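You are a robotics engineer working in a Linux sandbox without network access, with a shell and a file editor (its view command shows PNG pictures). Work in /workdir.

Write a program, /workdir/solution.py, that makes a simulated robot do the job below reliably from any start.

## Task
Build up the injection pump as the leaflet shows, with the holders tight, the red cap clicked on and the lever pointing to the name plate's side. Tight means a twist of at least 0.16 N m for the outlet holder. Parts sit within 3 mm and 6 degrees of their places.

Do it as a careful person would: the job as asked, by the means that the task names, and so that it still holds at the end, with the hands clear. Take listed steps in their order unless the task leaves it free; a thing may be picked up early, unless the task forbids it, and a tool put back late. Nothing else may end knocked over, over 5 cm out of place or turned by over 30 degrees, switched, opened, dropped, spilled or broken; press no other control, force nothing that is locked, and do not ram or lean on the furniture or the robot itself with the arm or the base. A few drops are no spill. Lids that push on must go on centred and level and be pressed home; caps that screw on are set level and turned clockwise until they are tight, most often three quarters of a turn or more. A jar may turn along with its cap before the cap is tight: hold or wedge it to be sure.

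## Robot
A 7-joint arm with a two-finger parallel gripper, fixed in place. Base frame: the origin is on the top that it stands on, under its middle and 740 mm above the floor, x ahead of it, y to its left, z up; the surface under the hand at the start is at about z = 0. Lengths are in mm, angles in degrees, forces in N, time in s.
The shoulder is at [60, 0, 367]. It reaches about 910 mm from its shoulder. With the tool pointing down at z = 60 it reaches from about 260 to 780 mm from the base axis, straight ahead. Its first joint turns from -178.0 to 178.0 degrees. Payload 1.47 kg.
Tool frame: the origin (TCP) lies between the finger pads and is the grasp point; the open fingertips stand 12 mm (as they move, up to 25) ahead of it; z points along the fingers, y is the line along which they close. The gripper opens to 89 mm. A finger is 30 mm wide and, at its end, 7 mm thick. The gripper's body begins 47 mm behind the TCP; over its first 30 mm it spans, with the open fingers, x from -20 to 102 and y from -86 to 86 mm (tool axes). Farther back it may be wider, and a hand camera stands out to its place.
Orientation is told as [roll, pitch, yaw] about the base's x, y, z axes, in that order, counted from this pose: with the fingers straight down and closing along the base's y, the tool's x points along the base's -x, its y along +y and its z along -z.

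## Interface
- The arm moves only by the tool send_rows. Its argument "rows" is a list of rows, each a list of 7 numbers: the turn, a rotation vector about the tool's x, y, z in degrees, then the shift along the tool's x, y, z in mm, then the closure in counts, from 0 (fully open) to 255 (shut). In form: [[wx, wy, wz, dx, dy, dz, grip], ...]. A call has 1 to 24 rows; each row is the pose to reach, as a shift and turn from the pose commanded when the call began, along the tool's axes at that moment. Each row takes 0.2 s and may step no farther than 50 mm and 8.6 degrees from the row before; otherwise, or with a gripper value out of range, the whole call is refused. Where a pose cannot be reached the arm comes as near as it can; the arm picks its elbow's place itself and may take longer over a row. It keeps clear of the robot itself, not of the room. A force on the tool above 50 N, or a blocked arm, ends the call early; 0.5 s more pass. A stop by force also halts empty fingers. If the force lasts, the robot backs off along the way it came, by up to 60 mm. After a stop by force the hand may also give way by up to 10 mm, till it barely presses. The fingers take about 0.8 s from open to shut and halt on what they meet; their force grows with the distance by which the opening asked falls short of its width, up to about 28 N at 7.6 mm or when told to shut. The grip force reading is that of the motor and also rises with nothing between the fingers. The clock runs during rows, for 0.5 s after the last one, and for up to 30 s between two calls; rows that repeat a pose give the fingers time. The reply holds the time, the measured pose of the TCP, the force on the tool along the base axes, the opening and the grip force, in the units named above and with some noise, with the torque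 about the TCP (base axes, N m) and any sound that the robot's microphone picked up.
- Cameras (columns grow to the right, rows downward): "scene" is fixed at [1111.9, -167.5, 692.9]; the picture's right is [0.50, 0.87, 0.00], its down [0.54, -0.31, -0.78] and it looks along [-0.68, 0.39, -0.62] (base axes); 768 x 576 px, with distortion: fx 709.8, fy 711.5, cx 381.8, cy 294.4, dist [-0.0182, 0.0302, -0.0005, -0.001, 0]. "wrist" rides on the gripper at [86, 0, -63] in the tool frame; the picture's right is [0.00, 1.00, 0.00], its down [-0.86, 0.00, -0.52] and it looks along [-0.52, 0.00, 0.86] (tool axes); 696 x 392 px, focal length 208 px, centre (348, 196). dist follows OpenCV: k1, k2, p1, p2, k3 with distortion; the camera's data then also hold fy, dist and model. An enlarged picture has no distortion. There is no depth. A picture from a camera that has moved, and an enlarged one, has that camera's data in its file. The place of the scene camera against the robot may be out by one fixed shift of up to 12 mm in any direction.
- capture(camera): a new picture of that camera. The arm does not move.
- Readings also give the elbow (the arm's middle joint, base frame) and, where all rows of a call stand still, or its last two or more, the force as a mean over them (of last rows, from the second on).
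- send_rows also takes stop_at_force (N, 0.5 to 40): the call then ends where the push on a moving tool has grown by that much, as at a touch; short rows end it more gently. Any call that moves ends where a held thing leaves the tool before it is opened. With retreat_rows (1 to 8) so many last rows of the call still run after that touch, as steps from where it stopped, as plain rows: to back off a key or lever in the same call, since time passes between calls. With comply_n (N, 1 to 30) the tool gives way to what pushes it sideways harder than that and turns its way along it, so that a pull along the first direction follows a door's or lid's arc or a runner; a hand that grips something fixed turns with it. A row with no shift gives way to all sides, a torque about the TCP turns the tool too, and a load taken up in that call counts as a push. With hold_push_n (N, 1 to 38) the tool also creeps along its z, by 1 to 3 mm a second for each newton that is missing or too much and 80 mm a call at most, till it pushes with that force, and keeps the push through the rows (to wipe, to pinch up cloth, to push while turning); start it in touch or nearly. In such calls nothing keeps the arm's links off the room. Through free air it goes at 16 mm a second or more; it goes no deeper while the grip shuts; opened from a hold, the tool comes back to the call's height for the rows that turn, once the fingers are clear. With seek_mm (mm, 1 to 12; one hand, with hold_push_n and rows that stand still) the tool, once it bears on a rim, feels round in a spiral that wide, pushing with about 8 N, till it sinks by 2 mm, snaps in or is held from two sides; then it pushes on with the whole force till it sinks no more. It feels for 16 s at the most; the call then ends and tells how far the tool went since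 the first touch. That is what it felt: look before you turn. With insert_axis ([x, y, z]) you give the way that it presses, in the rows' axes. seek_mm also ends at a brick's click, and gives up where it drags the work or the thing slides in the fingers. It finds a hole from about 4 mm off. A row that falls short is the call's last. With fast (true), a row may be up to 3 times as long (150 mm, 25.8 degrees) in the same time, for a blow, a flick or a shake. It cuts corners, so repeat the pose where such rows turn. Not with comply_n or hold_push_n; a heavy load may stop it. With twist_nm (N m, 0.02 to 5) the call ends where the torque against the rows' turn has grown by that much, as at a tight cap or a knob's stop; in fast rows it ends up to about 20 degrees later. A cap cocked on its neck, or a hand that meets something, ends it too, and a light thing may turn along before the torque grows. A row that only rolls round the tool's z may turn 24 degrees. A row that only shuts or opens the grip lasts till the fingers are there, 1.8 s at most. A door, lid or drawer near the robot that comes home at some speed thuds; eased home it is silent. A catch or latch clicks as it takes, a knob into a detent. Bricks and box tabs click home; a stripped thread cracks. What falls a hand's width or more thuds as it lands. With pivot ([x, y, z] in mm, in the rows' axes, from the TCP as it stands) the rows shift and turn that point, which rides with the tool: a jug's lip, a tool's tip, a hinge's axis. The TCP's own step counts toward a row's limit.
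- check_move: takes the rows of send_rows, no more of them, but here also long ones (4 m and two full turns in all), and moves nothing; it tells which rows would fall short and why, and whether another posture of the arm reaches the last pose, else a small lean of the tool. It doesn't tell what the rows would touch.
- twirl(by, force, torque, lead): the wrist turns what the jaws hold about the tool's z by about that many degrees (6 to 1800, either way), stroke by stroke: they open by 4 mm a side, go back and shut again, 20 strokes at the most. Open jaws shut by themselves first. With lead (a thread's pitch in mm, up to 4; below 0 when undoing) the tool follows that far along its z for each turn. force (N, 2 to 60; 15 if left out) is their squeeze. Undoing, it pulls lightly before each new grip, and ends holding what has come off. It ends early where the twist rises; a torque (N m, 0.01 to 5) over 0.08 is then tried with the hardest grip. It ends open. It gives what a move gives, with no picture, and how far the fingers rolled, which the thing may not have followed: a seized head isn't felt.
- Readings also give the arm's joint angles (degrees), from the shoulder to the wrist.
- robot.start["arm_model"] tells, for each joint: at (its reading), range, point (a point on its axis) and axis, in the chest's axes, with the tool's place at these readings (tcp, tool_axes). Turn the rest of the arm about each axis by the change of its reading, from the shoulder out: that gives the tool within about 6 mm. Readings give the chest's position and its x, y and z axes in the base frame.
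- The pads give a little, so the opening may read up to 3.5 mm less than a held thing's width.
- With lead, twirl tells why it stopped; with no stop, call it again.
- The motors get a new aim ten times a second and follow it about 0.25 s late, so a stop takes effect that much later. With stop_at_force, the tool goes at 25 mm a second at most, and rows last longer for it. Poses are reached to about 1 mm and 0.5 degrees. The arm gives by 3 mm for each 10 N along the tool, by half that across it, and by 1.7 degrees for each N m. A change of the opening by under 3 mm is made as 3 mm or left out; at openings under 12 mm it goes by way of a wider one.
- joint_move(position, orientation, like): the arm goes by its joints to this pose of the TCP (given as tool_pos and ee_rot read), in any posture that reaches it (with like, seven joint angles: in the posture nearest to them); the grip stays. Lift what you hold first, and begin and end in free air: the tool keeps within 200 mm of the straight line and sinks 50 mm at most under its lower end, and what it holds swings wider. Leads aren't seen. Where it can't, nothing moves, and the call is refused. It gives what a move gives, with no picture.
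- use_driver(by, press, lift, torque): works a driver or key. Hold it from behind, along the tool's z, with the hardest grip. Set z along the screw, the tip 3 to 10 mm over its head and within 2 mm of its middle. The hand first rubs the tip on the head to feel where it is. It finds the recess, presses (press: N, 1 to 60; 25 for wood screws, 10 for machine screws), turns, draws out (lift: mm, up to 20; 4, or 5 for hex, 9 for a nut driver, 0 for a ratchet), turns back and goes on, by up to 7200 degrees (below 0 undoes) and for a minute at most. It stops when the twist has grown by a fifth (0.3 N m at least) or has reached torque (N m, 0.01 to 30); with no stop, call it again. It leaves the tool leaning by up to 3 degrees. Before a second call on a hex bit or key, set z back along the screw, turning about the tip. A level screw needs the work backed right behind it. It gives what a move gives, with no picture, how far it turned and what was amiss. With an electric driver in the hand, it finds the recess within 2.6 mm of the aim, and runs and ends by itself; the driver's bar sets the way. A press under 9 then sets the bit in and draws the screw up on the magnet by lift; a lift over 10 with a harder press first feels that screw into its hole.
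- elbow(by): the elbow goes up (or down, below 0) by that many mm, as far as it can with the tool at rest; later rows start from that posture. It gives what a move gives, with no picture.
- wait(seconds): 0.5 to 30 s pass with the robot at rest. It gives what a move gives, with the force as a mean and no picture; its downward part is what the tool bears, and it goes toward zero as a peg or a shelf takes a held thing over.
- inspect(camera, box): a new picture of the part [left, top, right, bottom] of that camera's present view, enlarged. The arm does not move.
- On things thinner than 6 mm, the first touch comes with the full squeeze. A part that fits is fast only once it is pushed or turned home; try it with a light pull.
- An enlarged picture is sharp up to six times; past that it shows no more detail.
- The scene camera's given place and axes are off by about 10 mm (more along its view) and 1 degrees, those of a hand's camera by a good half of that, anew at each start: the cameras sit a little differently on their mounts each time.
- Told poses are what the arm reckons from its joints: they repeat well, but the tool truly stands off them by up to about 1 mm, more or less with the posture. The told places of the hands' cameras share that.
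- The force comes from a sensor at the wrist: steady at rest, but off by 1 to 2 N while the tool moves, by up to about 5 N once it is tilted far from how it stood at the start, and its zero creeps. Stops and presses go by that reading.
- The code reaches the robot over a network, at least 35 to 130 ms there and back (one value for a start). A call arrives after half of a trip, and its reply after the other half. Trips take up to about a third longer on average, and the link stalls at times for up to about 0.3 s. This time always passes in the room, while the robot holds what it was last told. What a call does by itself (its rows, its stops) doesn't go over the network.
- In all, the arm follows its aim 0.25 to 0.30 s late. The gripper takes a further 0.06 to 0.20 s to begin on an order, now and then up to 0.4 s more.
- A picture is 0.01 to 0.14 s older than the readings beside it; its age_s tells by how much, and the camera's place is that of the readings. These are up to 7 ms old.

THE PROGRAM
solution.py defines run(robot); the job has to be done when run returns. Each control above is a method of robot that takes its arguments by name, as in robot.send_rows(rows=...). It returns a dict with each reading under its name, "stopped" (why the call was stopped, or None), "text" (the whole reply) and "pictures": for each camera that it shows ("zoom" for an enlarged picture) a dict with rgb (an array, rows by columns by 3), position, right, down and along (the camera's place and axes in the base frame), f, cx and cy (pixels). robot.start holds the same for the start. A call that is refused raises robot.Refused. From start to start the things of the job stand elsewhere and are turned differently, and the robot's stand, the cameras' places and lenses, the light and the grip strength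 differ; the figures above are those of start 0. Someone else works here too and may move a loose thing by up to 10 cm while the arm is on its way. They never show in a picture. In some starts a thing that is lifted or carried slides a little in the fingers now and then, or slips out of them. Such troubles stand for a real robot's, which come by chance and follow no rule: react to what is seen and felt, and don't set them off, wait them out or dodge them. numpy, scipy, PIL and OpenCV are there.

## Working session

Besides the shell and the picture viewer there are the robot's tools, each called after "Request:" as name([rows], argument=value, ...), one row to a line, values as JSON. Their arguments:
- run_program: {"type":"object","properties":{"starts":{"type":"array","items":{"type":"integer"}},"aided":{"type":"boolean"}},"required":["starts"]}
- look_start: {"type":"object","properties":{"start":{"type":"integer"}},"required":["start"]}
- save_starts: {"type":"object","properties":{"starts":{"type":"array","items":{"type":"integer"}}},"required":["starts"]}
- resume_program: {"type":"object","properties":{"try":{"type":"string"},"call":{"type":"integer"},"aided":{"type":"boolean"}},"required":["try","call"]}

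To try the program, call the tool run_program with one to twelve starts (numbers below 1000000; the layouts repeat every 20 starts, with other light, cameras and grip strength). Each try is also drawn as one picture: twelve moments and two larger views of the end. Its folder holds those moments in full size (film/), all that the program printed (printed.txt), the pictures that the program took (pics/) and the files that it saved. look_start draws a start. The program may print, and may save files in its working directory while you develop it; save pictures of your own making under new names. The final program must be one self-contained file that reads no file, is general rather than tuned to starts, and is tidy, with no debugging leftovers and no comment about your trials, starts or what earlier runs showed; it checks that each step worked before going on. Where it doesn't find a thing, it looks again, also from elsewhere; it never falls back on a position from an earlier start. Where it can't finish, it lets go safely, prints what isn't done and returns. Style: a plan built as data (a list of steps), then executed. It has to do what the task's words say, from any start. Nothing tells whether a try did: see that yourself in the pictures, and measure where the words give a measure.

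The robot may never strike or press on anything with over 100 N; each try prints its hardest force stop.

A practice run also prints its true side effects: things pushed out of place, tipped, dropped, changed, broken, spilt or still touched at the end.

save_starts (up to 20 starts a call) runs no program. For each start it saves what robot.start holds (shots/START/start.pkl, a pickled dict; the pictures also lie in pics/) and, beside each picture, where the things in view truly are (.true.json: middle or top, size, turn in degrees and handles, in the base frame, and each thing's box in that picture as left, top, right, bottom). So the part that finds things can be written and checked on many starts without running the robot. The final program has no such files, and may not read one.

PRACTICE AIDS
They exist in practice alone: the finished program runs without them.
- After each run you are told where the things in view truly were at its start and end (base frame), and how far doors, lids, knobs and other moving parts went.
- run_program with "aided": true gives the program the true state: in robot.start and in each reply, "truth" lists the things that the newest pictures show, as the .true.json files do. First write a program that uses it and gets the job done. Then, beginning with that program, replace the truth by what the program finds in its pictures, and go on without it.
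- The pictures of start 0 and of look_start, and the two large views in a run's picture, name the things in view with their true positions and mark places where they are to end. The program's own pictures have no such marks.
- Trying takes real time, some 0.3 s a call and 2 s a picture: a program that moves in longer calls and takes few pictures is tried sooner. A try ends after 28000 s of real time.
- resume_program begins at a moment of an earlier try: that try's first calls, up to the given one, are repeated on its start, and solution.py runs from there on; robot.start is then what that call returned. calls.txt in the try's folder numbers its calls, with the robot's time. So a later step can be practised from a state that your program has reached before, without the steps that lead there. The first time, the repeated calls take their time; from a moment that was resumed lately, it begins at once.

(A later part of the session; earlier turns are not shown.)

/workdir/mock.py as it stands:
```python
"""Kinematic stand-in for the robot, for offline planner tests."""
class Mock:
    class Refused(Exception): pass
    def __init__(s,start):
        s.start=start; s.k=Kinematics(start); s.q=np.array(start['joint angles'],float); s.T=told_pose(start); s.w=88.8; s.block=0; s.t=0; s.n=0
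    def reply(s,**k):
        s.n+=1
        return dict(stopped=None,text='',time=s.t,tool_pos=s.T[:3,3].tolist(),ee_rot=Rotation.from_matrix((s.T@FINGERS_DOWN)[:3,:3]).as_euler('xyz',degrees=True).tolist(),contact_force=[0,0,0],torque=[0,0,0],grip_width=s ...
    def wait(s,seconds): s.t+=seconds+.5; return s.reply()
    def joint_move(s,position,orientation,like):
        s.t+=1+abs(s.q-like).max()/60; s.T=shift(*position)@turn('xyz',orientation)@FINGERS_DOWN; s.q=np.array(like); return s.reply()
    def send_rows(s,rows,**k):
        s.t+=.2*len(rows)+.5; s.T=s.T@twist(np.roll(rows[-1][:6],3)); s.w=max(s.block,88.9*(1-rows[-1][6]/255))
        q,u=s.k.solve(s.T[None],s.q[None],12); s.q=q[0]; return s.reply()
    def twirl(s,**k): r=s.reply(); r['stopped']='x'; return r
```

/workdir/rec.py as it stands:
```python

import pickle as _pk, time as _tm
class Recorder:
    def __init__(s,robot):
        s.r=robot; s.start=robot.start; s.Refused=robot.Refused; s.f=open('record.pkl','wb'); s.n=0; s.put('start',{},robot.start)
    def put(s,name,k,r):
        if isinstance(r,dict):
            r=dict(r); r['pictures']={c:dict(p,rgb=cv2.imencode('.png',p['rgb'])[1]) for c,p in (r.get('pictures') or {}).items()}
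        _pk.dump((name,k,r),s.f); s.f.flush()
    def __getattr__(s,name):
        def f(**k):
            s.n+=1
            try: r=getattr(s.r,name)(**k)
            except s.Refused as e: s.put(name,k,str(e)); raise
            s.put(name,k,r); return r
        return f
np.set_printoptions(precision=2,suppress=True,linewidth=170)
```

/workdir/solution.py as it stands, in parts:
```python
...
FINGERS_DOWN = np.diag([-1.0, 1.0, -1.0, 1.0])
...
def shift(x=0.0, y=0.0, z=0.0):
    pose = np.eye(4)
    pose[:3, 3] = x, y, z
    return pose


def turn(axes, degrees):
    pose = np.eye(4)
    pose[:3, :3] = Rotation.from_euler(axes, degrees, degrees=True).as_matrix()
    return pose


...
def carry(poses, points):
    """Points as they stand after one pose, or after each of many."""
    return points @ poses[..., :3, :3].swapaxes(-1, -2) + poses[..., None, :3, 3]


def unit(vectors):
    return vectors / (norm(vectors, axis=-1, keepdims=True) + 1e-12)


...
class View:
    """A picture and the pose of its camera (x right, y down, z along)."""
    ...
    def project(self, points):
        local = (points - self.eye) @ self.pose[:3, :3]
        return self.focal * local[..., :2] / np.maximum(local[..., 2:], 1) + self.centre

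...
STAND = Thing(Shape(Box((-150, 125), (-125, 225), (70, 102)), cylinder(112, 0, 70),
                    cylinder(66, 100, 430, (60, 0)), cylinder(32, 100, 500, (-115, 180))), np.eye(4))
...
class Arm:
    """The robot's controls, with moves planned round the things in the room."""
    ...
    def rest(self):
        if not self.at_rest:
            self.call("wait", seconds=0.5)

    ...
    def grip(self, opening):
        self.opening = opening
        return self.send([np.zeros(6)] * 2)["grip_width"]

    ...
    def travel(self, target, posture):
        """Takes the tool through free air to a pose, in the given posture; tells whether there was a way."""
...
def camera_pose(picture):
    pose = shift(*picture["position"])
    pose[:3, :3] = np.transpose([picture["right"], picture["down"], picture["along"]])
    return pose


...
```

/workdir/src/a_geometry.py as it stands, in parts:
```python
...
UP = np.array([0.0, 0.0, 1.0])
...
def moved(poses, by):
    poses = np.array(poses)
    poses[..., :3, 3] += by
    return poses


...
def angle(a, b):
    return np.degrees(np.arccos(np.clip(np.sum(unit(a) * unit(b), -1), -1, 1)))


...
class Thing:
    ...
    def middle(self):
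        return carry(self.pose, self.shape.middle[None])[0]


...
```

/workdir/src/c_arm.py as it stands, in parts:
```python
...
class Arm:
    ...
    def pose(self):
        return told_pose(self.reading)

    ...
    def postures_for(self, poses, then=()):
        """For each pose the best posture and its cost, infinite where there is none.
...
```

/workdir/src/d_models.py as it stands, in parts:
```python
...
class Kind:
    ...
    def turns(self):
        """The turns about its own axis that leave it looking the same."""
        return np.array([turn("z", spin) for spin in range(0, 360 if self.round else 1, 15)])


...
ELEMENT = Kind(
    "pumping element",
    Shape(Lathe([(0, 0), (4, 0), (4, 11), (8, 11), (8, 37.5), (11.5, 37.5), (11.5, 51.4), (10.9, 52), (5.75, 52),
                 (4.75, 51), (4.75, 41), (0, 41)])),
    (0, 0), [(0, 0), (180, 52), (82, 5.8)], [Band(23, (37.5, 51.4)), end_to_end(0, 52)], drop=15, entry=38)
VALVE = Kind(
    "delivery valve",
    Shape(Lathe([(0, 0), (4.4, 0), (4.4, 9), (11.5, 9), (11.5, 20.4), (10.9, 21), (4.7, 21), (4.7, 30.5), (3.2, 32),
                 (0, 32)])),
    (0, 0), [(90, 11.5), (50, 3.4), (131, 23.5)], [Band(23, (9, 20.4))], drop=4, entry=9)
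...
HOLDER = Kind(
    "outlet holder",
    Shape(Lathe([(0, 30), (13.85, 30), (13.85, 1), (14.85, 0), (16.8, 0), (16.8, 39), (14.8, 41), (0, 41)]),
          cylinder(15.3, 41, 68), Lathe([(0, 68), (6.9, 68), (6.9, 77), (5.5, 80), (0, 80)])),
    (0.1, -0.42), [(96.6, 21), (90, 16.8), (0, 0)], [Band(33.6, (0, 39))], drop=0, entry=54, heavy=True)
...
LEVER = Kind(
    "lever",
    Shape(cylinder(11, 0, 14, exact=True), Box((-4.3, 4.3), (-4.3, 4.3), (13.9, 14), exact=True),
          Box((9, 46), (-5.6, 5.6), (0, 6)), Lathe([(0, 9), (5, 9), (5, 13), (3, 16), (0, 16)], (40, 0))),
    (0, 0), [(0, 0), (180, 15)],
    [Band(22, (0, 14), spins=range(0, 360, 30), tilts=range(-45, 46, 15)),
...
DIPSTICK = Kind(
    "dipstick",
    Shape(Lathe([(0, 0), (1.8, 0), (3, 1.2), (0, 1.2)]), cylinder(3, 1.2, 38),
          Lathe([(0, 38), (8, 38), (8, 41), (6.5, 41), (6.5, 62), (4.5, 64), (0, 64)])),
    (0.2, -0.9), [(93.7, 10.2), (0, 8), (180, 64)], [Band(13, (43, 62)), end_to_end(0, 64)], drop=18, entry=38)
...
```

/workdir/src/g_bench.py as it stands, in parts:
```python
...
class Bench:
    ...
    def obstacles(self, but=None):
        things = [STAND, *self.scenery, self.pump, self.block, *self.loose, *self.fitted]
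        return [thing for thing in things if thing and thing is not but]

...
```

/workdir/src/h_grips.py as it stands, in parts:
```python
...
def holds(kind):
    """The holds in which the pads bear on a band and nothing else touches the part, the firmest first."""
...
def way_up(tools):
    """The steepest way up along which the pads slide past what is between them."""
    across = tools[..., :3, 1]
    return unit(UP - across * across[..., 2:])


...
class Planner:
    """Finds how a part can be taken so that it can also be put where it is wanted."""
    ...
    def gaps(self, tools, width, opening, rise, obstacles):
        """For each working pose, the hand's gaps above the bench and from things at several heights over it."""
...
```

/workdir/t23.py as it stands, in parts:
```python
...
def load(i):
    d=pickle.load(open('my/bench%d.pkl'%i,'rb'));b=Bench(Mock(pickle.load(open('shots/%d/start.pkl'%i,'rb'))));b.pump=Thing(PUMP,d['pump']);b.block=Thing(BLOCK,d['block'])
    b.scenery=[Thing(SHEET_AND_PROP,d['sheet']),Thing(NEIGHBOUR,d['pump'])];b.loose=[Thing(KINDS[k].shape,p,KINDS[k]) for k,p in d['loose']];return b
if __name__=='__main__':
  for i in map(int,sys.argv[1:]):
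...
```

```bash
cd /workdir; export OMP_NUM_THREADS=1 OPENBLAS_NUM_THREADS=1; (timeout 550 python -u t23.py 0 1 2 3 > my/o1 2>&1 &  timeout 550 python -u t23.py 4 5 6 7 8 > my/o2 2>&1; wait); cat my/o1 my/o2
```

```text
0 ele 2.9 0/0 2s | ele 2.9 0/0 1s | ele 3.3 0/0 2s | val 3.9 0/0 2s | val 4.0 0/0 2s | val 4.0 0/0 2s | spr 3.0 0/0 1s | spr 2.9 0/0 2s | spr 2.9 0/0 2s | hol 6.3 21/75 6s | hol 6.1 22/75 6s | hol 7.1 22/75 5s | NONE lever r230 (1s) | cap 3.3 0/0 2s | NONE dipstick r848 (1s)
1 ele 3.4 0/0 3s | ele 2.9 0/0 2s | ele 2.9 0/0 2s | val 3.9 0/0 2s | val 4.0 0/0 2s | val 4.0 0/0 2s | spr 3.0 0/0 1s | spr 2.9 0/0 2s | spr 2.9 0/0 2s | hol 6.5 6/90 4s | hol 6.3 21/75 7s | hol 6.0 22/75 7s | NONE lever r855 (1s) | cap 3.8 0/0 2s | NONE dipstick r810 (1s)
2 ele 3.3 0/0 3s | ele 2.9 0/0 2s | ele 3.3 0/0 2s | val 3.9 0/0 3s | val 4.0 0/0 3s | val 4.5 0/0 3s | spr 3.0 0/0 1s | spr 2.9 0/0 2s | spr 3.0 0/0 2s | hol 8.8 26/75 3s | hol 6.1 22/75 5s | hol 6.1 21/75 8s | lev 3.7 0/0 1s | cap 3.2 0/0 1s | NONE dipstick r809 (0s)
3 ele 5.6 7/75 8s | ele 3.1 0/0 2s | ele 5.4 30/30 9s | val 4.0 0/0 2s | val 4.2 0/0 3s | val 7.0 60/60 4s | spr 3.0 0/0 2s | spr 3.0 0/0 2s | spr 3.7 15/15 6s | hol 6.2 36/60 6s | hol 6.5 22/75 7s | hol 6.1 22/75 6s | lev 3.9 0/0 1s | cap 3.1 0/0 2s | NONE dipstick r615 (0s)
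4 ele 3.3 0/0 3s | ele 2.9 0/0 2s | NONE pumping element 3 r819 (0s) | val 3.9 0/0 3s | val 4.0 0/0 3s | val 4.0 0/0 3s | spr 3.0 0/0 1s | spr 2.9 0/0 2s | spr 2.9 0/0 2s | hol 6.3 6/90 5s | hol 6.0 15/75 5s | NONE outlet holder 3 r577 (1s) | lev 3.7 0/0 2s | cap 2.9 0/0 1s | NONE dipstick r784 (1s)
5 ele 3.5 0/0 6s | ele 2.9 0/0 2s | ele 4.7 30/30 11s | val 4.0 0/0 3s | val 4.1 0/0 3s | val 7.0 60/60 3s | spr 3.0 0/0 2s | spr 2.9 0/0 2s | spr 3.0 0/0 2s | hol 6.1 37/60 8s | hol 6.1 21/75 7s | NONE outlet holder 3 r580 (1s) | lev 4.3 0/0 1s | cap 2.8 0/0 1s | dip 6.3 3/90 2s
6 ele 3.2 0/0 2s | ele 2.9 0/0 2s | ele 3.9 15/15 9s | val 3.9 0/0 3s | val 4.0 0/0 3s | val 4.0 0/0 3s | spr 3.0 0/0 1s | spr 2.9 0/0 2s | spr 2.9 0/0 2s | hol 6.8 26/75 5s | hol 5.9 22/75 5s | hol 5.9 21/75 6s | lev 4.3 0/0 3s | cap 3.4 1/0 2s | NONE dipstick r571 (0s)
7 ele 3.1 0/0 2s | ele 2.9 0/0 2s | ele 6.0 60/60 8s | val 4.1 0/0 3s | val 4.1 0/0 3s | val 7.0 60/60 4s | spr 3.0 0/0 2s | spr 2.9 0/0 2s | spr 3.5 0/0 4s | hol 6.1 22/75 6s | hol 7.6 37/60 7s | hol 5.8 37/60 5s | lev 3.5 0/0 1s | cap 3.1 0/0 1s | NONE dipstick r474 (1s)
8 ele 3.1 0/0 2s | ele 4.0 15/15 12s | ele 3.0 0/0 2s | val 3.9 0/0 3s | val 4.0 0/0 3s | val 4.0 0/0 3s | spr 3.0 0/0 1s | spr 2.9 0/0 2s | spr 2.9 0/0 2s | hol 8.9 15/90 2s | hol 6.2 22/75 6s | hol 5.8 15/75 4s | lev 3.5 0/0 1s | cap 3.0 0/0 1s | dip 2.6 1/0 1s
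```

```bash
cd /workdir; cat > t24.py <<'E'
from t23 import *
from collections import Counter
def why(i,kind,r):
    b=load(i);pl=Planner(b);part=min([p for p in b.loose if p.kind is kind],key=lambda p:abs(norm(p.middle[:2])-r));print('==',i,kind.name,part.middle,inv(b.pump.pose)[:3]@np.r_[part.middle,1])
    rows={}
    for w in {x.width for x in kind.bands}:
        H=[h for h in holds(kind) if h.width==w];T=(part.pose@kind.turns@np.array([h.tool for h in H])[:,None]);th=np.repeat([round(angle(h.tool[:3,2],-UP)) for h in H],T.shape[1]);T=T.reshape(-1,4,4)
        g=pl.gaps(T,w,round(w+5),LIFT,b.obstacles(part));ok=g.min(0)>LEAST_GAP
        for t in sorted(set(th)):
            I=np.flatnonzero(ok&(th==t))
            if len(I)>150: I=np.random.choice(I,150,False)
            n=np.isfinite(b.arm.postures_for(moved(T[I],LIFT*way_up(T[I])),[T[I]])[1]).sum() if len(I) else 0
            if (g[0][th==t]>LEAST_GAP).any(): print(' w%.0f th%d: table %d room %d ik %d/%d'%(w,t,(g[0][th==t]>LEAST_GAP).sum(),(ok&(th==t)).sum(),n,len(I)),end=';')
        print()
if __name__=='__main__':
    why(7,DIPSTICK,474);why(7,VALVE,810);why(0,LEVER,230);why(1,LEVER,855);why(4,ELEMENT,819);why(4,HOLDER,577)
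    k=load(0).arm.kinematics;print(k.low,k.high)
E
timeout 550 python t24.py
```

```text
== 7 dipstick [420.2  218.75   8.12] [  29.96 -106.84    8.31]
 w64 th90: table 10 room 0 ik 0/0;
 w13 th30: table 3 room 0 ik 0/0; w13 th45: table 2 room 0 ik 0/0; w13 th60: table 2 room 0 ik 0/0; w13 th75: table 4 room 0 ik 0/0; w13 th90: table 4 room 0 ik 0/0; w13 th105: table 10 room 10 ik 10/10; w13 th120: table 4 room 4 ik 4/4;
== 7 delivery valve [740. 325.  53.] [349.65  -0.22  53.08]
 w23 th0: table 600 room 240 ik 0/150; w23 th15: table 720 room 0 ik 0/0; w23 th30: table 432 room 0 ik 0/0; w23 th45: table 288 room 0 ik 0/0; w23 th60: table 360 room 42 ik 8/42; w23 th75: table 384 room 35 ik 0/35; w23 th90: table 240 room 21 ik 0/21;
== 0 lever [194.01 123.24   8.04] [-145.99 -202.09    8.23]

 w22 th0: table 92 room 9 ik 0/9; w22 th15: table 60 room 1 ik 1/1;
== 1 lever [731.76 443.1    7.  ] [391.19 120.21   6.69]
 w12 th120: table 29 room 20 ik 0/20; w12 th135: table 27 room 27 ik 10/27; w12 th150: table 64 room 47 ik 0/47; w12 th165: table 78 room 78 ik 0/78; w12 th180: table 42 room 42 ik 0/42;

== 4 pumping element [636.06 516.55  26.01] [296.21 191.54  26.13]


== 4 outlet holder [412.71 403.08  16.28] [72.65 78.47 16.42]
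 w34 th30: table 29 room 0 ik 0/0; w34 th45: table 36 room 0 ik 0/0; w34 th60: table 72 room 0 ik 0/0; w34 th75: table 112 room 0 ik 0/0; w34 th90: table 172 room 0 ik 0/0; w34 th105: table 148 room 0 ik 0/0; w34 th120: table 68 room 0 ik 0/0; w34 th135: table 56 room 0 ik 0/0; w34 th150: table 17 room 0 ik 0/0; w34 th165: table 19 room 0 ik 0/0;
[-163. -104. -115.    7. -160.  -67. -159.] [163. 106. 115. 171. 160. 150. 159.]
```

```bash
cd /workdir; cat > exp.py <<'E'
def run(robot):
    a=Arm(robot,lambda:[STAND]);s=robot.start['pictures']['scene'];C=camera_pose(s);v=View(s,C);p=C[:3,3]+C[:3,2]*640+[0,0,60];d=unit((p-C[:3,3])*[1,1,0])
    for name,spin in (('face',0),('side',90)):
        T=shift(*p)@turn('ZYZ',(np.degrees(np.arctan2(d[1],d[0])),-28,spin))@FINGERS_DOWN;q,c=a.postures_for(T[None]);print(q,c);a.travel(T,q[0])
        for w in ((39,20,66) if spin==0 else (39,)):
            a.grip(w);a.rest();u=v.project(carry(a.pose,np.array([[0,0,-70.]])))[0];r=robot.inspect(camera='scene',box=[float(x) for x in(max(u[0]-170,0),max(u[1]-127,0),u[0]+170,u[1]+127)])['pictures']['zoom']
            _pk.dump((r,a.pose,a.reading['grip_width']),open('%s%d.pkl'%(name,w),'wb'))
E
cat src/[a-y]_*.py rec.py exp.py > solution.py
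```

```text
(no output)
```

Request:
run_program(starts=[0])

```text
start 0: the program crashed; ended at 21 s after 18 calls; force stops 0; side effects: none; picture: runs/016_start0/film.png
truly, at the start (base frame, mm): pumping element middle [610.0, 71.0, 26.0], turned 35.0 degrees; delivery valve middle [590.0, 325.0, 53.0], turned 0.0 degrees; delivery spring middle [590.0, 275.0, 57.0], turned 0.0 degrees; pumping element middle [754.0, 206.0, 26.0], turned 20.0 degrees; delivery valve middle [640.0, 325.0, 53.0], turned 0.0 degrees; delivery spring middle [640.0, 275.0, 57.0], turned 0.0 degrees; pumping element middle [441.0, 223.0, 26.0], turned -107.0 degrees; delivery valve middle [690.0, 325.0, 53.0], turned 0.0 degrees; delivery spring middle [690.0, 275.0, 57.0], turned 0.0 degrees; dipstick middle [751.0, 393.0, 8.0], turned -147.0 degrees; speed lever middle [194.0, 123.0, 8.0], turned 140.0 degrees; outlet holder middle [407.0, 44.0, 17.0], turned 89.0 degrees; outlet holder middle [311.0, 201.0, 17.0], turned 50.0 degrees; outlet holder middle [518.0, 408.0, 17.0], turned 94.0 degrees; breather cap middle [443.0, 427.0, 10.0], turned -33.0 degrees; pump parts block middle [640.0, 300.0, 27.0], turned 0.0 degrees
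truly, at the end (base frame, mm): pumping element middle [610.0, 71.0, 26.0], turned 35.0 degrees; delivery valve middle [590.0, 325.0, 53.0], turned 0.0 degrees; delivery spring middle [590.0, 275.0, 57.0], turned 0.0 degrees; pumping element middle [754.0, 206.0, 26.0], turned 20.0 degrees; delivery valve middle [640.0, 325.0, 53.0], turned 0.0 degrees; delivery spring middle [640.0, 275.0, 57.0], turned 0.0 degrees; pumping element middle [441.0, 223.0, 26.0], turned -107.0 degrees; delivery valve middle [690.0, 325.0, 53.0], turned 0.0 degrees; delivery spring middle [690.0, 275.0, 57.0], turned 0.0 degrees; dipstick middle [751.0, 393.0, 8.0], turned -147.0 degrees; speed lever middle [194.0, 123.0, 8.0], turned 140.0 degrees; outlet holder middle [407.0, 44.0, 17.0], turned 89.0 degrees; outlet holder middle [311.0, 201.0, 17.0], turned 50.0 degrees; outlet holder middle [518.0, 408.0, 17.0], turned 94.0 degrees; breather cap middle [443.0, 427.0, 10.0], turned -33.0 degrees
[[ -24.23   70.53   93.68   42.88  -52.58  120.14 -297.54]] [inf]
[[ -1.44  61.81  14.14  19.87   4.36 120.16 -49.95]] [inf]
Traceback (most recent call last):
  File "solution.py", line 1284, in run
    a.grip(w);a.rest();u=v.project(carry(a.pose,np.array([[0,0,-70.]])))[0];r=robot.inspect(camera='scene',box=[float(x) for x in(max(u[0]-170,0),max(u[1]-127,0),u[0]+170,u[1]+127)])['pictures']['zoom']
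                                                                              ~~~~~~~~~~~~~^^^^^^^^^^^^^^^^^^^^^^^^^^^^^^^^^^^^^^^^^^^^^^^^^^^^^^^^^^^^^^^^^^^^^^^^^^^^^^^^^^^^^^^^^^^
Refused: -185.2014171196555 is not a number from 0 to 576
```

```bash
cd /workdir; ls; wc -l src/*; cat src/a_geometry.py src/b_vision.py
```

```text
base.py
dev.py
exp.py
exp_head.py
meas.py
mock.py
mont.py
my
pics
rec.py
rev.py
runs
shots
solution.py
src
start0
t1.py
t10.py
t11.py
t12.py
t13.py
t14.py
t15.py
t16.py
t17.py
t18.py
t19.py
t2.py
t20.py
t21.py
t22.py
t23.py
t24.py
t3.py
t4.py
t5.py
t6.py
t7.py
t8.py
t9.py
  249 src/a_geometry.py
  193 src/b_vision.py
  266 src/c_arm.py
  105 src/d_models.py
   95 src/e_camera.py
   20 src/f_plan.py
  192 src/g_bench.py
  141 src/h_grips.py
 1261 total
"""Builds up the in-line injection pump as its leaflet shows.

Every thing is a solid model. The models' edges are matched to pictures of the
wrist camera to find, measure and check the parts, and the same models keep the
hand and the arm clear of the room. Lengths are in mm, angles in degrees, and a
pose is a 4 x 4 matrix in the robot's base frame.
"""
from dataclasses import dataclass, field, replace
from functools import lru_cache

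import cv2
import numpy as np
from numpy.linalg import inv, norm
from scipy.optimize import least_squares
from scipy.spatial.transform import Rotation

UP = np.array([0.0, 0.0, 1.0])
FINGERS_DOWN = np.diag([-1.0, 1.0, -1.0, 1.0])


class Trouble(Exception):
    """A step did not work out; it may be tried again."""


# ------------------------------------------------------------------ poses

def shift(x=0.0, y=0.0, z=0.0):
    pose = np.eye(4)
    pose[:3, 3] = x, y, z
    return pose


def turn(axes, degrees):
    pose = np.eye(4)
    pose[:3, :3] = Rotation.from_euler(axes, degrees, degrees=True).as_matrix()
    return pose


def twist(six):
    """The pose for a shift (first three numbers) and a rotation vector."""
    pose = shift(*six[:3])
    pose[:3, :3] = Rotation.from_rotvec(six[3:], degrees=True).as_matrix()
    return pose


def between(start, end):
    """The shift and rotation vector from one pose to another, in the first one's axes."""
    step = inv(start) @ end
    return np.r_[step[:3, 3], Rotation.from_matrix(step[:3, :3]).as_rotvec(degrees=True)]


def moved(poses, by):
    poses = np.array(poses)
    poses[..., :3, 3] += by
    return poses


def carry(poses, points):
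    """Points as they stand after one pose, or after each of many."""
    return points @ poses[..., :3, :3].swapaxes(-1, -2) + poses[..., None, :3, 3]


def unit(vectors):
    return vectors / (norm(vectors, axis=-1, keepdims=True) + 1e-12)


def angle(a, b):
    return np.degrees(np.arccos(np.clip(np.sum(unit(a) * unit(b), -1), -1, 1)))


def grid(*axes):
    return np.stack(np.meshgrid(*axes, indexing="ij"), -1).reshape(-1, len(axes)).astype(float)


def spaced(low, high, spacing):
    return np.linspace(low, high, int(np.ceil(abs(high - low) / spacing)) + 1)


# ----------------------------------------------------------------- solids

class Box:
    """A box along the axes. Only exact pieces are used to measure a pose."""

    def __init__(self, x, y, z, exact=False):
        self.low, self.high = np.sort(np.array([x, y, z], float)).T
        self.exact = exact

    def distance(self, points):
        out = np.maximum(self.low - points, points - self.high)
        return norm(np.maximum(out, 0), axis=-1) + np.minimum(out.max(-1), 0)

    def surface(self, spacing):
        points = grid(*(spaced(a, b, spacing) for a, b in zip(self.low, self.high)))
        return points[self.distance(points) > -1e-6]

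    def edges(self, eye, spacing):
        for axis in range(3):
            values = list(zip(self.low, self.high))
            ticks = spaced(*values[axis], spacing)
            values[axis] = (ticks[1:] + ticks[:-1]) / 2
            points = grid(*values)
            yield points, np.tile(np.eye(3)[axis], (len(points), 1))


class Lathe:
    """An outline of (radius, height) pairs, turned about an upright axis."""
    CELL = 0.1

    def __init__(self, outline, at=(0, 0), exact=True):
        self.outline = np.array(outline, float)
        self.foot = np.array([*at, 0.0])
        self.exact = exact
        radius, bottom, top = self.outline[:, 0].max(), self.outline[:, 1].min(), self.outline[:, 1].max()
        self.low = self.foot + (-radius, -radius, bottom)
        self.high = self.foot + (radius, radius, top)
        self.corner = np.array([0, bottom - 1])
        self.last_cell = np.round(np.array([radius + 1, top - bottom + 2]) / self.CELL)
        inside = np.zeros(self.last_cell[::-1].astype(int) + 1, np.uint8)
        cv2.fillPoly(inside, [np.round((self.outline - self.corner) / self.CELL).astype(np.int32)], 1)
        self.field = self.CELL * (cv2.distanceTransform(1 - inside, cv2.DIST_L2, 5)
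                                  - cv2.distanceTransform(inside, cv2.DIST_L2, 5) + inside)

    def distance(self, points):
        x, y, z = np.moveaxis(points - self.foot, -1, 0)
        wanted = (np.stack([np.hypot(x, y), z], -1) - self.corner) / self.CELL
        cell = np.clip(wanted, 0, self.last_cell)
        index = (cell + 0.5).astype(int)
        value, beyond = self.field[index[..., 1], index[..., 0]], norm(wanted - cell, axis=-1) * self.CELL
        return np.where(beyond > 0, np.hypot(np.maximum(value - 1, 0), beyond + 1), value)

    def ring(self, radius, height, spacing):
        turns = spaced(0, 2 * np.pi, min(spacing / max(radius, 0.1), 0.6))[1:] + 0.03
        out = np.c_[np.cos(turns), np.sin(turns), 0 * turns]
        return self.foot + radius * out + height * UP, np.cross(UP, out)

    def surface(self, spacing):
        return np.vstack([self.ring(*(a + share * (b - a)), spacing)[0]
                          for a, b in zip(self.outline, self.outline[1:])
                          for share in spaced(0, 1, spacing / norm(b - a))[1:]])

    def edges(self, eye, spacing):
        x, y, _ = eye - self.foot
        for radius, height in self.outline:
            if radius:
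                yield self.ring(radius, height, spacing)
        for (radius, bottom), (other, top) in zip(self.outline, self.outline[1:]):
            if radius == other and top - bottom > 2.5 and np.hypot(x, y) > radius:
                heights = spaced(bottom + 0.5, top - 0.5, spacing)
                for side in (-1, 1):
                    limb = np.arctan2(y, x) + side * np.arccos(radius / np.hypot(x, y))
                    yield (self.foot + grid([radius * np.cos(limb)], [radius * np.sin(limb)], heights),
                           np.tile(UP, (len(heights), 1)))


def cylinder(radius, bottom, top, at=(0, 0), exact=False):
    return Lathe([(0, bottom), (radius, bottom), (radius, top), (0, top)], at, exact)


class Placed:
    """A piece set at a pose within a larger shape."""

    def __init__(self, piece, pose):
        self.piece, self.pose, self.exact = piece, pose, piece.exact
        corners = carry(pose, grid(*zip(piece.low, piece.high)))
        self.low, self.high = corners.min(0), corners.max(0)

    def distance(self, points):
        return self.piece.distance(carry(inv(self.pose), points))

    def surface(self, spacing):
        return carry(self.pose, self.piece.surface(spacing))

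    def edges(self, eye, spacing):
        for points, along in self.piece.edges(carry(inv(self.pose), eye[None])[0], spacing):
            yield carry(self.pose, points), along @ self.pose[:3, :3].T


class Shape:
    """A union of boxes and lathed pieces."""
    FAR = 30.0

    def __init__(self, *pieces):
        self.pieces = pieces
        self.low = np.min([piece.low for piece in pieces], 0)
        self.high = np.max([piece.high for piece in pieces], 0)
        self.middle = (self.low + self.high) / 2
        self.radius = norm(self.high - self.low) / 2
        self.corners = grid(*zip(self.low, self.high))

    def distance(self, points, far=FAR):
        """Signed distances of a list of points, capped at far."""
        result = np.full(len(points), far)
        for piece in self.pieces:
            near = within(points, piece.low - far, piece.high + far)
            result[near] = np.minimum(result[near], piece.distance(points[near]))
        return result

    @lru_cache(maxsize=None)
    def surface(self, spacing=5.0):
        return np.vstack([piece.surface(spacing) for piece in self.pieces])

    def edges(self, eye, spacing, exact):
        """The edge points that show from the eye, and the edges' directions there."""
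        found = [edge for piece in self.pieces if piece.exact or not exact for edge in piece.edges(eye, spacing)]
        points, along = (np.vstack(column) for column in zip(*found))
        shown = ~hidden(points, eye, [Thing(self, np.eye(4))], min(2 * self.radius, 120))
        return points[shown], along[shown]


def within(points, low, high):
    """The numbers of the points that lie in a box."""
    index = np.flatnonzero((points[:, 2] < high[2]) & (points[:, 2] > low[2]))
    for axis in (0, 1):
        values = points[index, axis]
        index = index[(values > low[axis]) & (values < high[axis])]
    return index


@dataclass(eq=False)
class Thing:
    shape: Shape
    pose: np.ndarray
    kind: object = None

    @property
    def middle(self):
        return carry(self.pose, self.shape.middle[None])[0]


def distance(things, points, far=Shape.FAR):
    """For points in an array of any form, the distance to the nearest thing."""
    flat = points.reshape(-1, 3)
    result = np.full(len(flat), far)
    for thing in things:
        corners = carry(thing.pose, thing.shape.corners)
        near = within(flat, corners.min(0) - far, corners.max(0) + far)
        if len(near):
            local = carry(inv(thing.pose), flat[near])
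            result[near] = np.minimum(result[near], thing.shape.distance(local, far))
    return result.reshape(points.shape[:-1])


def hidden(points, eye, things, reach):
    """Which points have one of the things on their way to the eye."""
    steps = np.r_[0.4, 0.9, 1.6, 2.6, np.arange(4, max(reach, 5), 3.0)]
    rays = points[:, None] + steps[:, None] * unit(eye - points)[:, None]
    return (distance(things, rays, far=0.5) < -0.15).any(1)


# ----------------------------------------------------------------- vision

class View:
    """A picture and the pose of its camera (x right, y down, z along)."""

    def __init__(self, picture, pose, gains=1.0):
        self.pose, self.eye, self.focal = pose, pose[:3, 3], picture["f"]
        self.centre = np.array([picture["cx"], picture["cy"]]) - 0.5
        self.image = cv2.GaussianBlur((picture["rgb"] * gains).astype(np.float32), (0, 0), 0.8)
        self.size = np.array(self.image.shape[1::-1])

    def project(self, points):
        local = (points - self.eye) @ self.pose[:3, :3]
        return self.focal * local[..., :2] / np.maximum(local[..., 2:], 1) + self.centre

    def scale(self, point):
        """Pixels to the mm at a point."""
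        return self.focal / max((point - self.eye) @ self.pose[:3, 2], 1)

    def shows(self, points, border=3):
        pixels = self.project(points)
        return ((pixels > border) & (pixels < self.size - border)).all(-1)

    def onto(self, pixels, point, normal=UP):
        """Where the rays of pixels meet a plane."""
        rays = np.insert((pixels - self.centre) / self.focal, 2, 1, -1) @ self.pose[:3, :3].T
        return self.eye + rays * ((point - self.eye) @ normal / (rays @ normal))[..., None]

    def colours(self, points, image=None):
        """What the picture, or another image of its size, holds at a table of points."""
        image = self.image if image is None else image
        return cv2.remap(image, self.project(points).astype(np.float32), None, cv2.INTER_LINEAR)

    def sees(self, points, covers):
        """Which of the points lie in the picture with nothing in front of them."""
        shown = self.shows(points)
        if shown.any():
            depth = min(norm(points[shown] - self.eye, axis=1).min() - 40, 200)
            shown[shown] = ~hidden(points[shown], self.eye, covers, depth)
        return shown

    def silhouettes(self, things):
        mask = np.zeros(self.image.shape[:2], np.float32)
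        for thing in things:
            for piece in thing.shape.pieces:
                points = carry(thing.pose, piece.surface(max(4, norm(piece.high - piece.low) / 12)))
                points = points[(points - self.eye) @ self.pose[:3, 2] > 25]
                if len(points):
                    cv2.fillConvexPoly(mask, cv2.convexHull(np.round(self.project(points)).astype(np.int32)), 1)
        return mask

    def patch(self, point, cell, half, tint):
        """Maps of the edges and of a tint round a point, in cells of so many mm; and their zoom."""
        zoom = 1 / (cell * self.scale(point))
        warp, size = np.c_[zoom * np.eye(2), half - zoom * self.project(point)], (2 * half + 1,) * 2
        image = cv2.warpAffine(cv2.GaussianBlur(self.image, (0, 0), 0.6 / zoom), warp, size,
                               borderMode=cv2.BORDER_REPLICATE)
        maps = np.dstack([edge_directions(image), likeness(image, tint) if tint else np.zeros(size)])
        inside = cv2.warpAffine(np.ones(self.image.shape[:2], np.float32), warp, size)
        return (maps * inside[..., None]).astype(np.float32), zoom

    def outline(self, shape, pose, spacing, exact):
        """A shape's visible edge points in its own axes, their pixels, and the edges' normals there."""
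        points, along = shape.edges(carry(inv(pose), self.eye[None])[0], spacing, exact)
        pixels = self.project(carry(pose, points))
        tangents = unit(self.project(carry(pose, points + 0.05 * along)) - pixels)
        cells = np.round(pixels / (spacing * self.scale(pose[:3, 3])))
        kept = slice(None) if exact else np.unique(cells, axis=0, return_index=True)[1]
        return points[kept], pixels[kept], tangents[kept, ::-1] * (1, -1)

    def edges_across(self, pixels, normals, reach):
        """How far along each normal the nearest clear edge lies, and whether there is one."""
        steps = np.arange(-int(reach) - 2, int(reach) + 3)
        profile = 0
        for aside in (-1.5, 0, 1.5):
            at = pixels[:, None] + steps[:, None] * normals[:, None] + aside * (normals[:, None, ::-1] * (1, -1))
            profile = profile + cv2.remap(self.image, at.astype(np.float32), None, cv2.INTER_LINEAR,
                                          borderMode=cv2.BORDER_REPLICATE) / 3
        slope = norm(profile[:, 2:] - profile[:, :-2], axis=2) / 2
        before, here, after = slope[:, :-2], slope[:, 1:-1], slope[:, 2:]
        peaks = np.where((here >= before) & (here >= after), here * np.exp(-(steps[2:-2] / reach) ** 2), 0)
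        best = np.arange(len(pixels)), peaks.argmax(1)
        between_pixels = 0.5 * (before - after) / np.minimum(before - 2 * here + after, -1e-6)
        return steps[2:-2][best[1]] + between_pixels[best], peaks[best] > 1.5


def edge_directions(patch):
    """For each pixel, the doubled angle of the edge there as a vector that grows to 1 with its contrast."""
    dx, dy = (cv2.Sobel(patch, cv2.CV_32F, *order, scale=1 / 8) for order in ((1, 0), (0, 1)))
    xx, yy, xy = (dx * dx).sum(2), (dy * dy).sum(2), (dx * dy).sum(2)
    grain = np.percentile((xx + yy)[::3, ::3], 30)
    return np.dstack([xx - yy, 2 * xy]) / (xx + yy + 6 + 6 * min(grain, 3))[..., None]


def doubled(normals):
    return np.c_[normals[:, 0] ** 2 - normals[:, 1] ** 2, 2 * normals.prod(1), np.zeros(len(normals))]


def likeness(image, tint):
    """How near each pixel comes to a tint, from 0 to 1."""
    logs = np.log(image + 4)
    return np.exp(-(norm(logs[..., ::2] - logs[..., 1:2] - tint, axis=-1) / (0.14 + 0.42 * norm(tint))) ** 2)


def search(view, shape, poses, reach, cell, tint=None, normal=UP):
    """Slides the shape in each of the poses along a plane; gives the best score and the pose with it.

    The score tells how well the edges agree and, with a tint, how much of the shape has that colour.
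    """
    middle = Thing(shape, poses[0]).middle
    inner, slack = int(1.3 * shape.radius / cell) + 3, int(reach / cell) + 1
    maps, zoom = view.patch(middle, cell, inner + slack, tint)
    anchor, best = view.project(middle), (-1, poses[0])
    for pose in poses:
        _, pixels, normals = view.outline(shape, pose, 2 * cell, exact=False)
        body = view.project(carry(pose, shape.surface())) if tint else anchor[None]
        template = np.zeros((2 * inner + 1, 2 * inner + 1, 3), np.float32)
        for at, weights in ((pixels, doubled(normals)), (body, np.tile([0, 0, 0.5], (len(body), 1)))):
            column, row = np.clip(np.round(zoom * (at - anchor)).astype(int) + inner, 0, 2 * inner).T
            np.add.at(template, (row, column), weights / len(at))
        _, score, _, place = cv2.minMaxLoc(cv2.matchTemplate(maps, template, cv2.TM_CCORR))
        if score > best[0]:
            spot = Thing(shape, pose).middle
            found = view.onto(view.project(spot) + (np.array(place) - slack) / zoom, spot, normal)
            best = score, moved(pose, found - spot)
    return best


@dataclass
class Evidence:
    """What a picture says about a part that is thought to be there."""
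    shown: float = 0.0    # the share of its edges that can be seen
    length: float = 0.0   # their length
    edges: float = 0.0    # how well the picture's edges follow them, up to 1
    colour: float = 0.0   # how much of it has its colour, up to 1


def evidence(view, part, covers, cell=0.7):
    points, pixels, normals = view.outline(part.shape, part.pose, 1.5, exact=False)
    body = carry(part.pose, part.shape.surface(4.0))
    shown, body = view.sees(carry(part.pose, points), covers), body[view.sees(body, covers)]
    if shown.sum() < 10 or not len(body):
        return Evidence()
    half = int(1.4 * part.shape.radius / cell)
    maps, zoom = view.patch(part.middle, cell, half, part.kind.tint)
    on_edges, on_body = (cv2.remap(maps, (zoom * (at[None] - view.project(part.middle)) + half).astype(np.float32),
                                   None, cv2.INTER_LINEAR)[0] for at in (pixels[shown], view.project(body)))
    return Evidence(shown.mean(), 1.5 * shown.sum(), (on_edges * doubled(normals[shown])).sum(1).mean(),
                    on_body[:, 2].mean())


def best_of(fits):
    return max(fits, key=lambda fit: fit[0])


def about_middle(shape, pose, changes, axes=np.eye(4)):
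    """The pose after each of the changes, which act along the given axes at the shape's middle."""
    frame = moved(axes, Thing(shape, pose).middle - axes[:3, 3])
    return np.array([frame @ change @ inv(frame) @ pose for change in changes])


def refine(views, shape, pose, leeway, covers=(), axes=np.eye(4), reaches=(1.5, 0.9, 0.5, 0.3)):
    """Fits a pose to the pictures' edges; gives the share of the shape's edges that were found, and the pose.

    Leeway tells how far the pose may be off: three shifts and three turns along the given axes.
    """
    prior = np.diag(np.array(leeway, float) ** -2)
    change, fitted, share = np.zeros(6), pose, 0.0
    for reach in reaches:
        nudged = about_middle(shape, pose, [twist(change + 0.01 * nudge) for nudge in np.eye(6)], axes)
        rows = []
        for view in views:
            scale = view.scale(Thing(shape, pose).middle)
            points, pixels, normals = view.outline(shape, fitted, max(1.2, 3 / scale), exact=True)
            shown = view.sees(carry(fitted, points), covers)
            if shown.any():
                points, pixels, normals = points[shown], pixels[shown], normals[shown]
                offsets, found = view.edges_across(pixels, normals, max(1.5, reach * scale))
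                slopes = ((view.project(carry(nudged, points)) - pixels) * normals).sum(-1).T / 0.01
                rows.append(np.c_[np.c_[slopes, offsets] / max(0.4, reach * scale / 3), found])
        if sum(map(len, rows)) < 20:
            return 0.0, pose
        rows = np.vstack(rows)
        slopes, offsets, found, step = rows[:, :6], rows[:, 6], rows[:, 7], np.zeros(6)
        for _ in range(8):
            weighted = slopes.T * found / (1 + (offsets - slopes @ step) ** 2) * min(1, 40 / len(rows))
            step = np.linalg.solve(weighted @ slopes + prior, weighted @ offsets - prior @ change)
        change = change + step
        fitted = about_middle(shape, pose, [twist(change)], axes)[0]
        share = float(np.mean(found * (abs(offsets - slopes @ step) < 2)))
    return share, fitted
```

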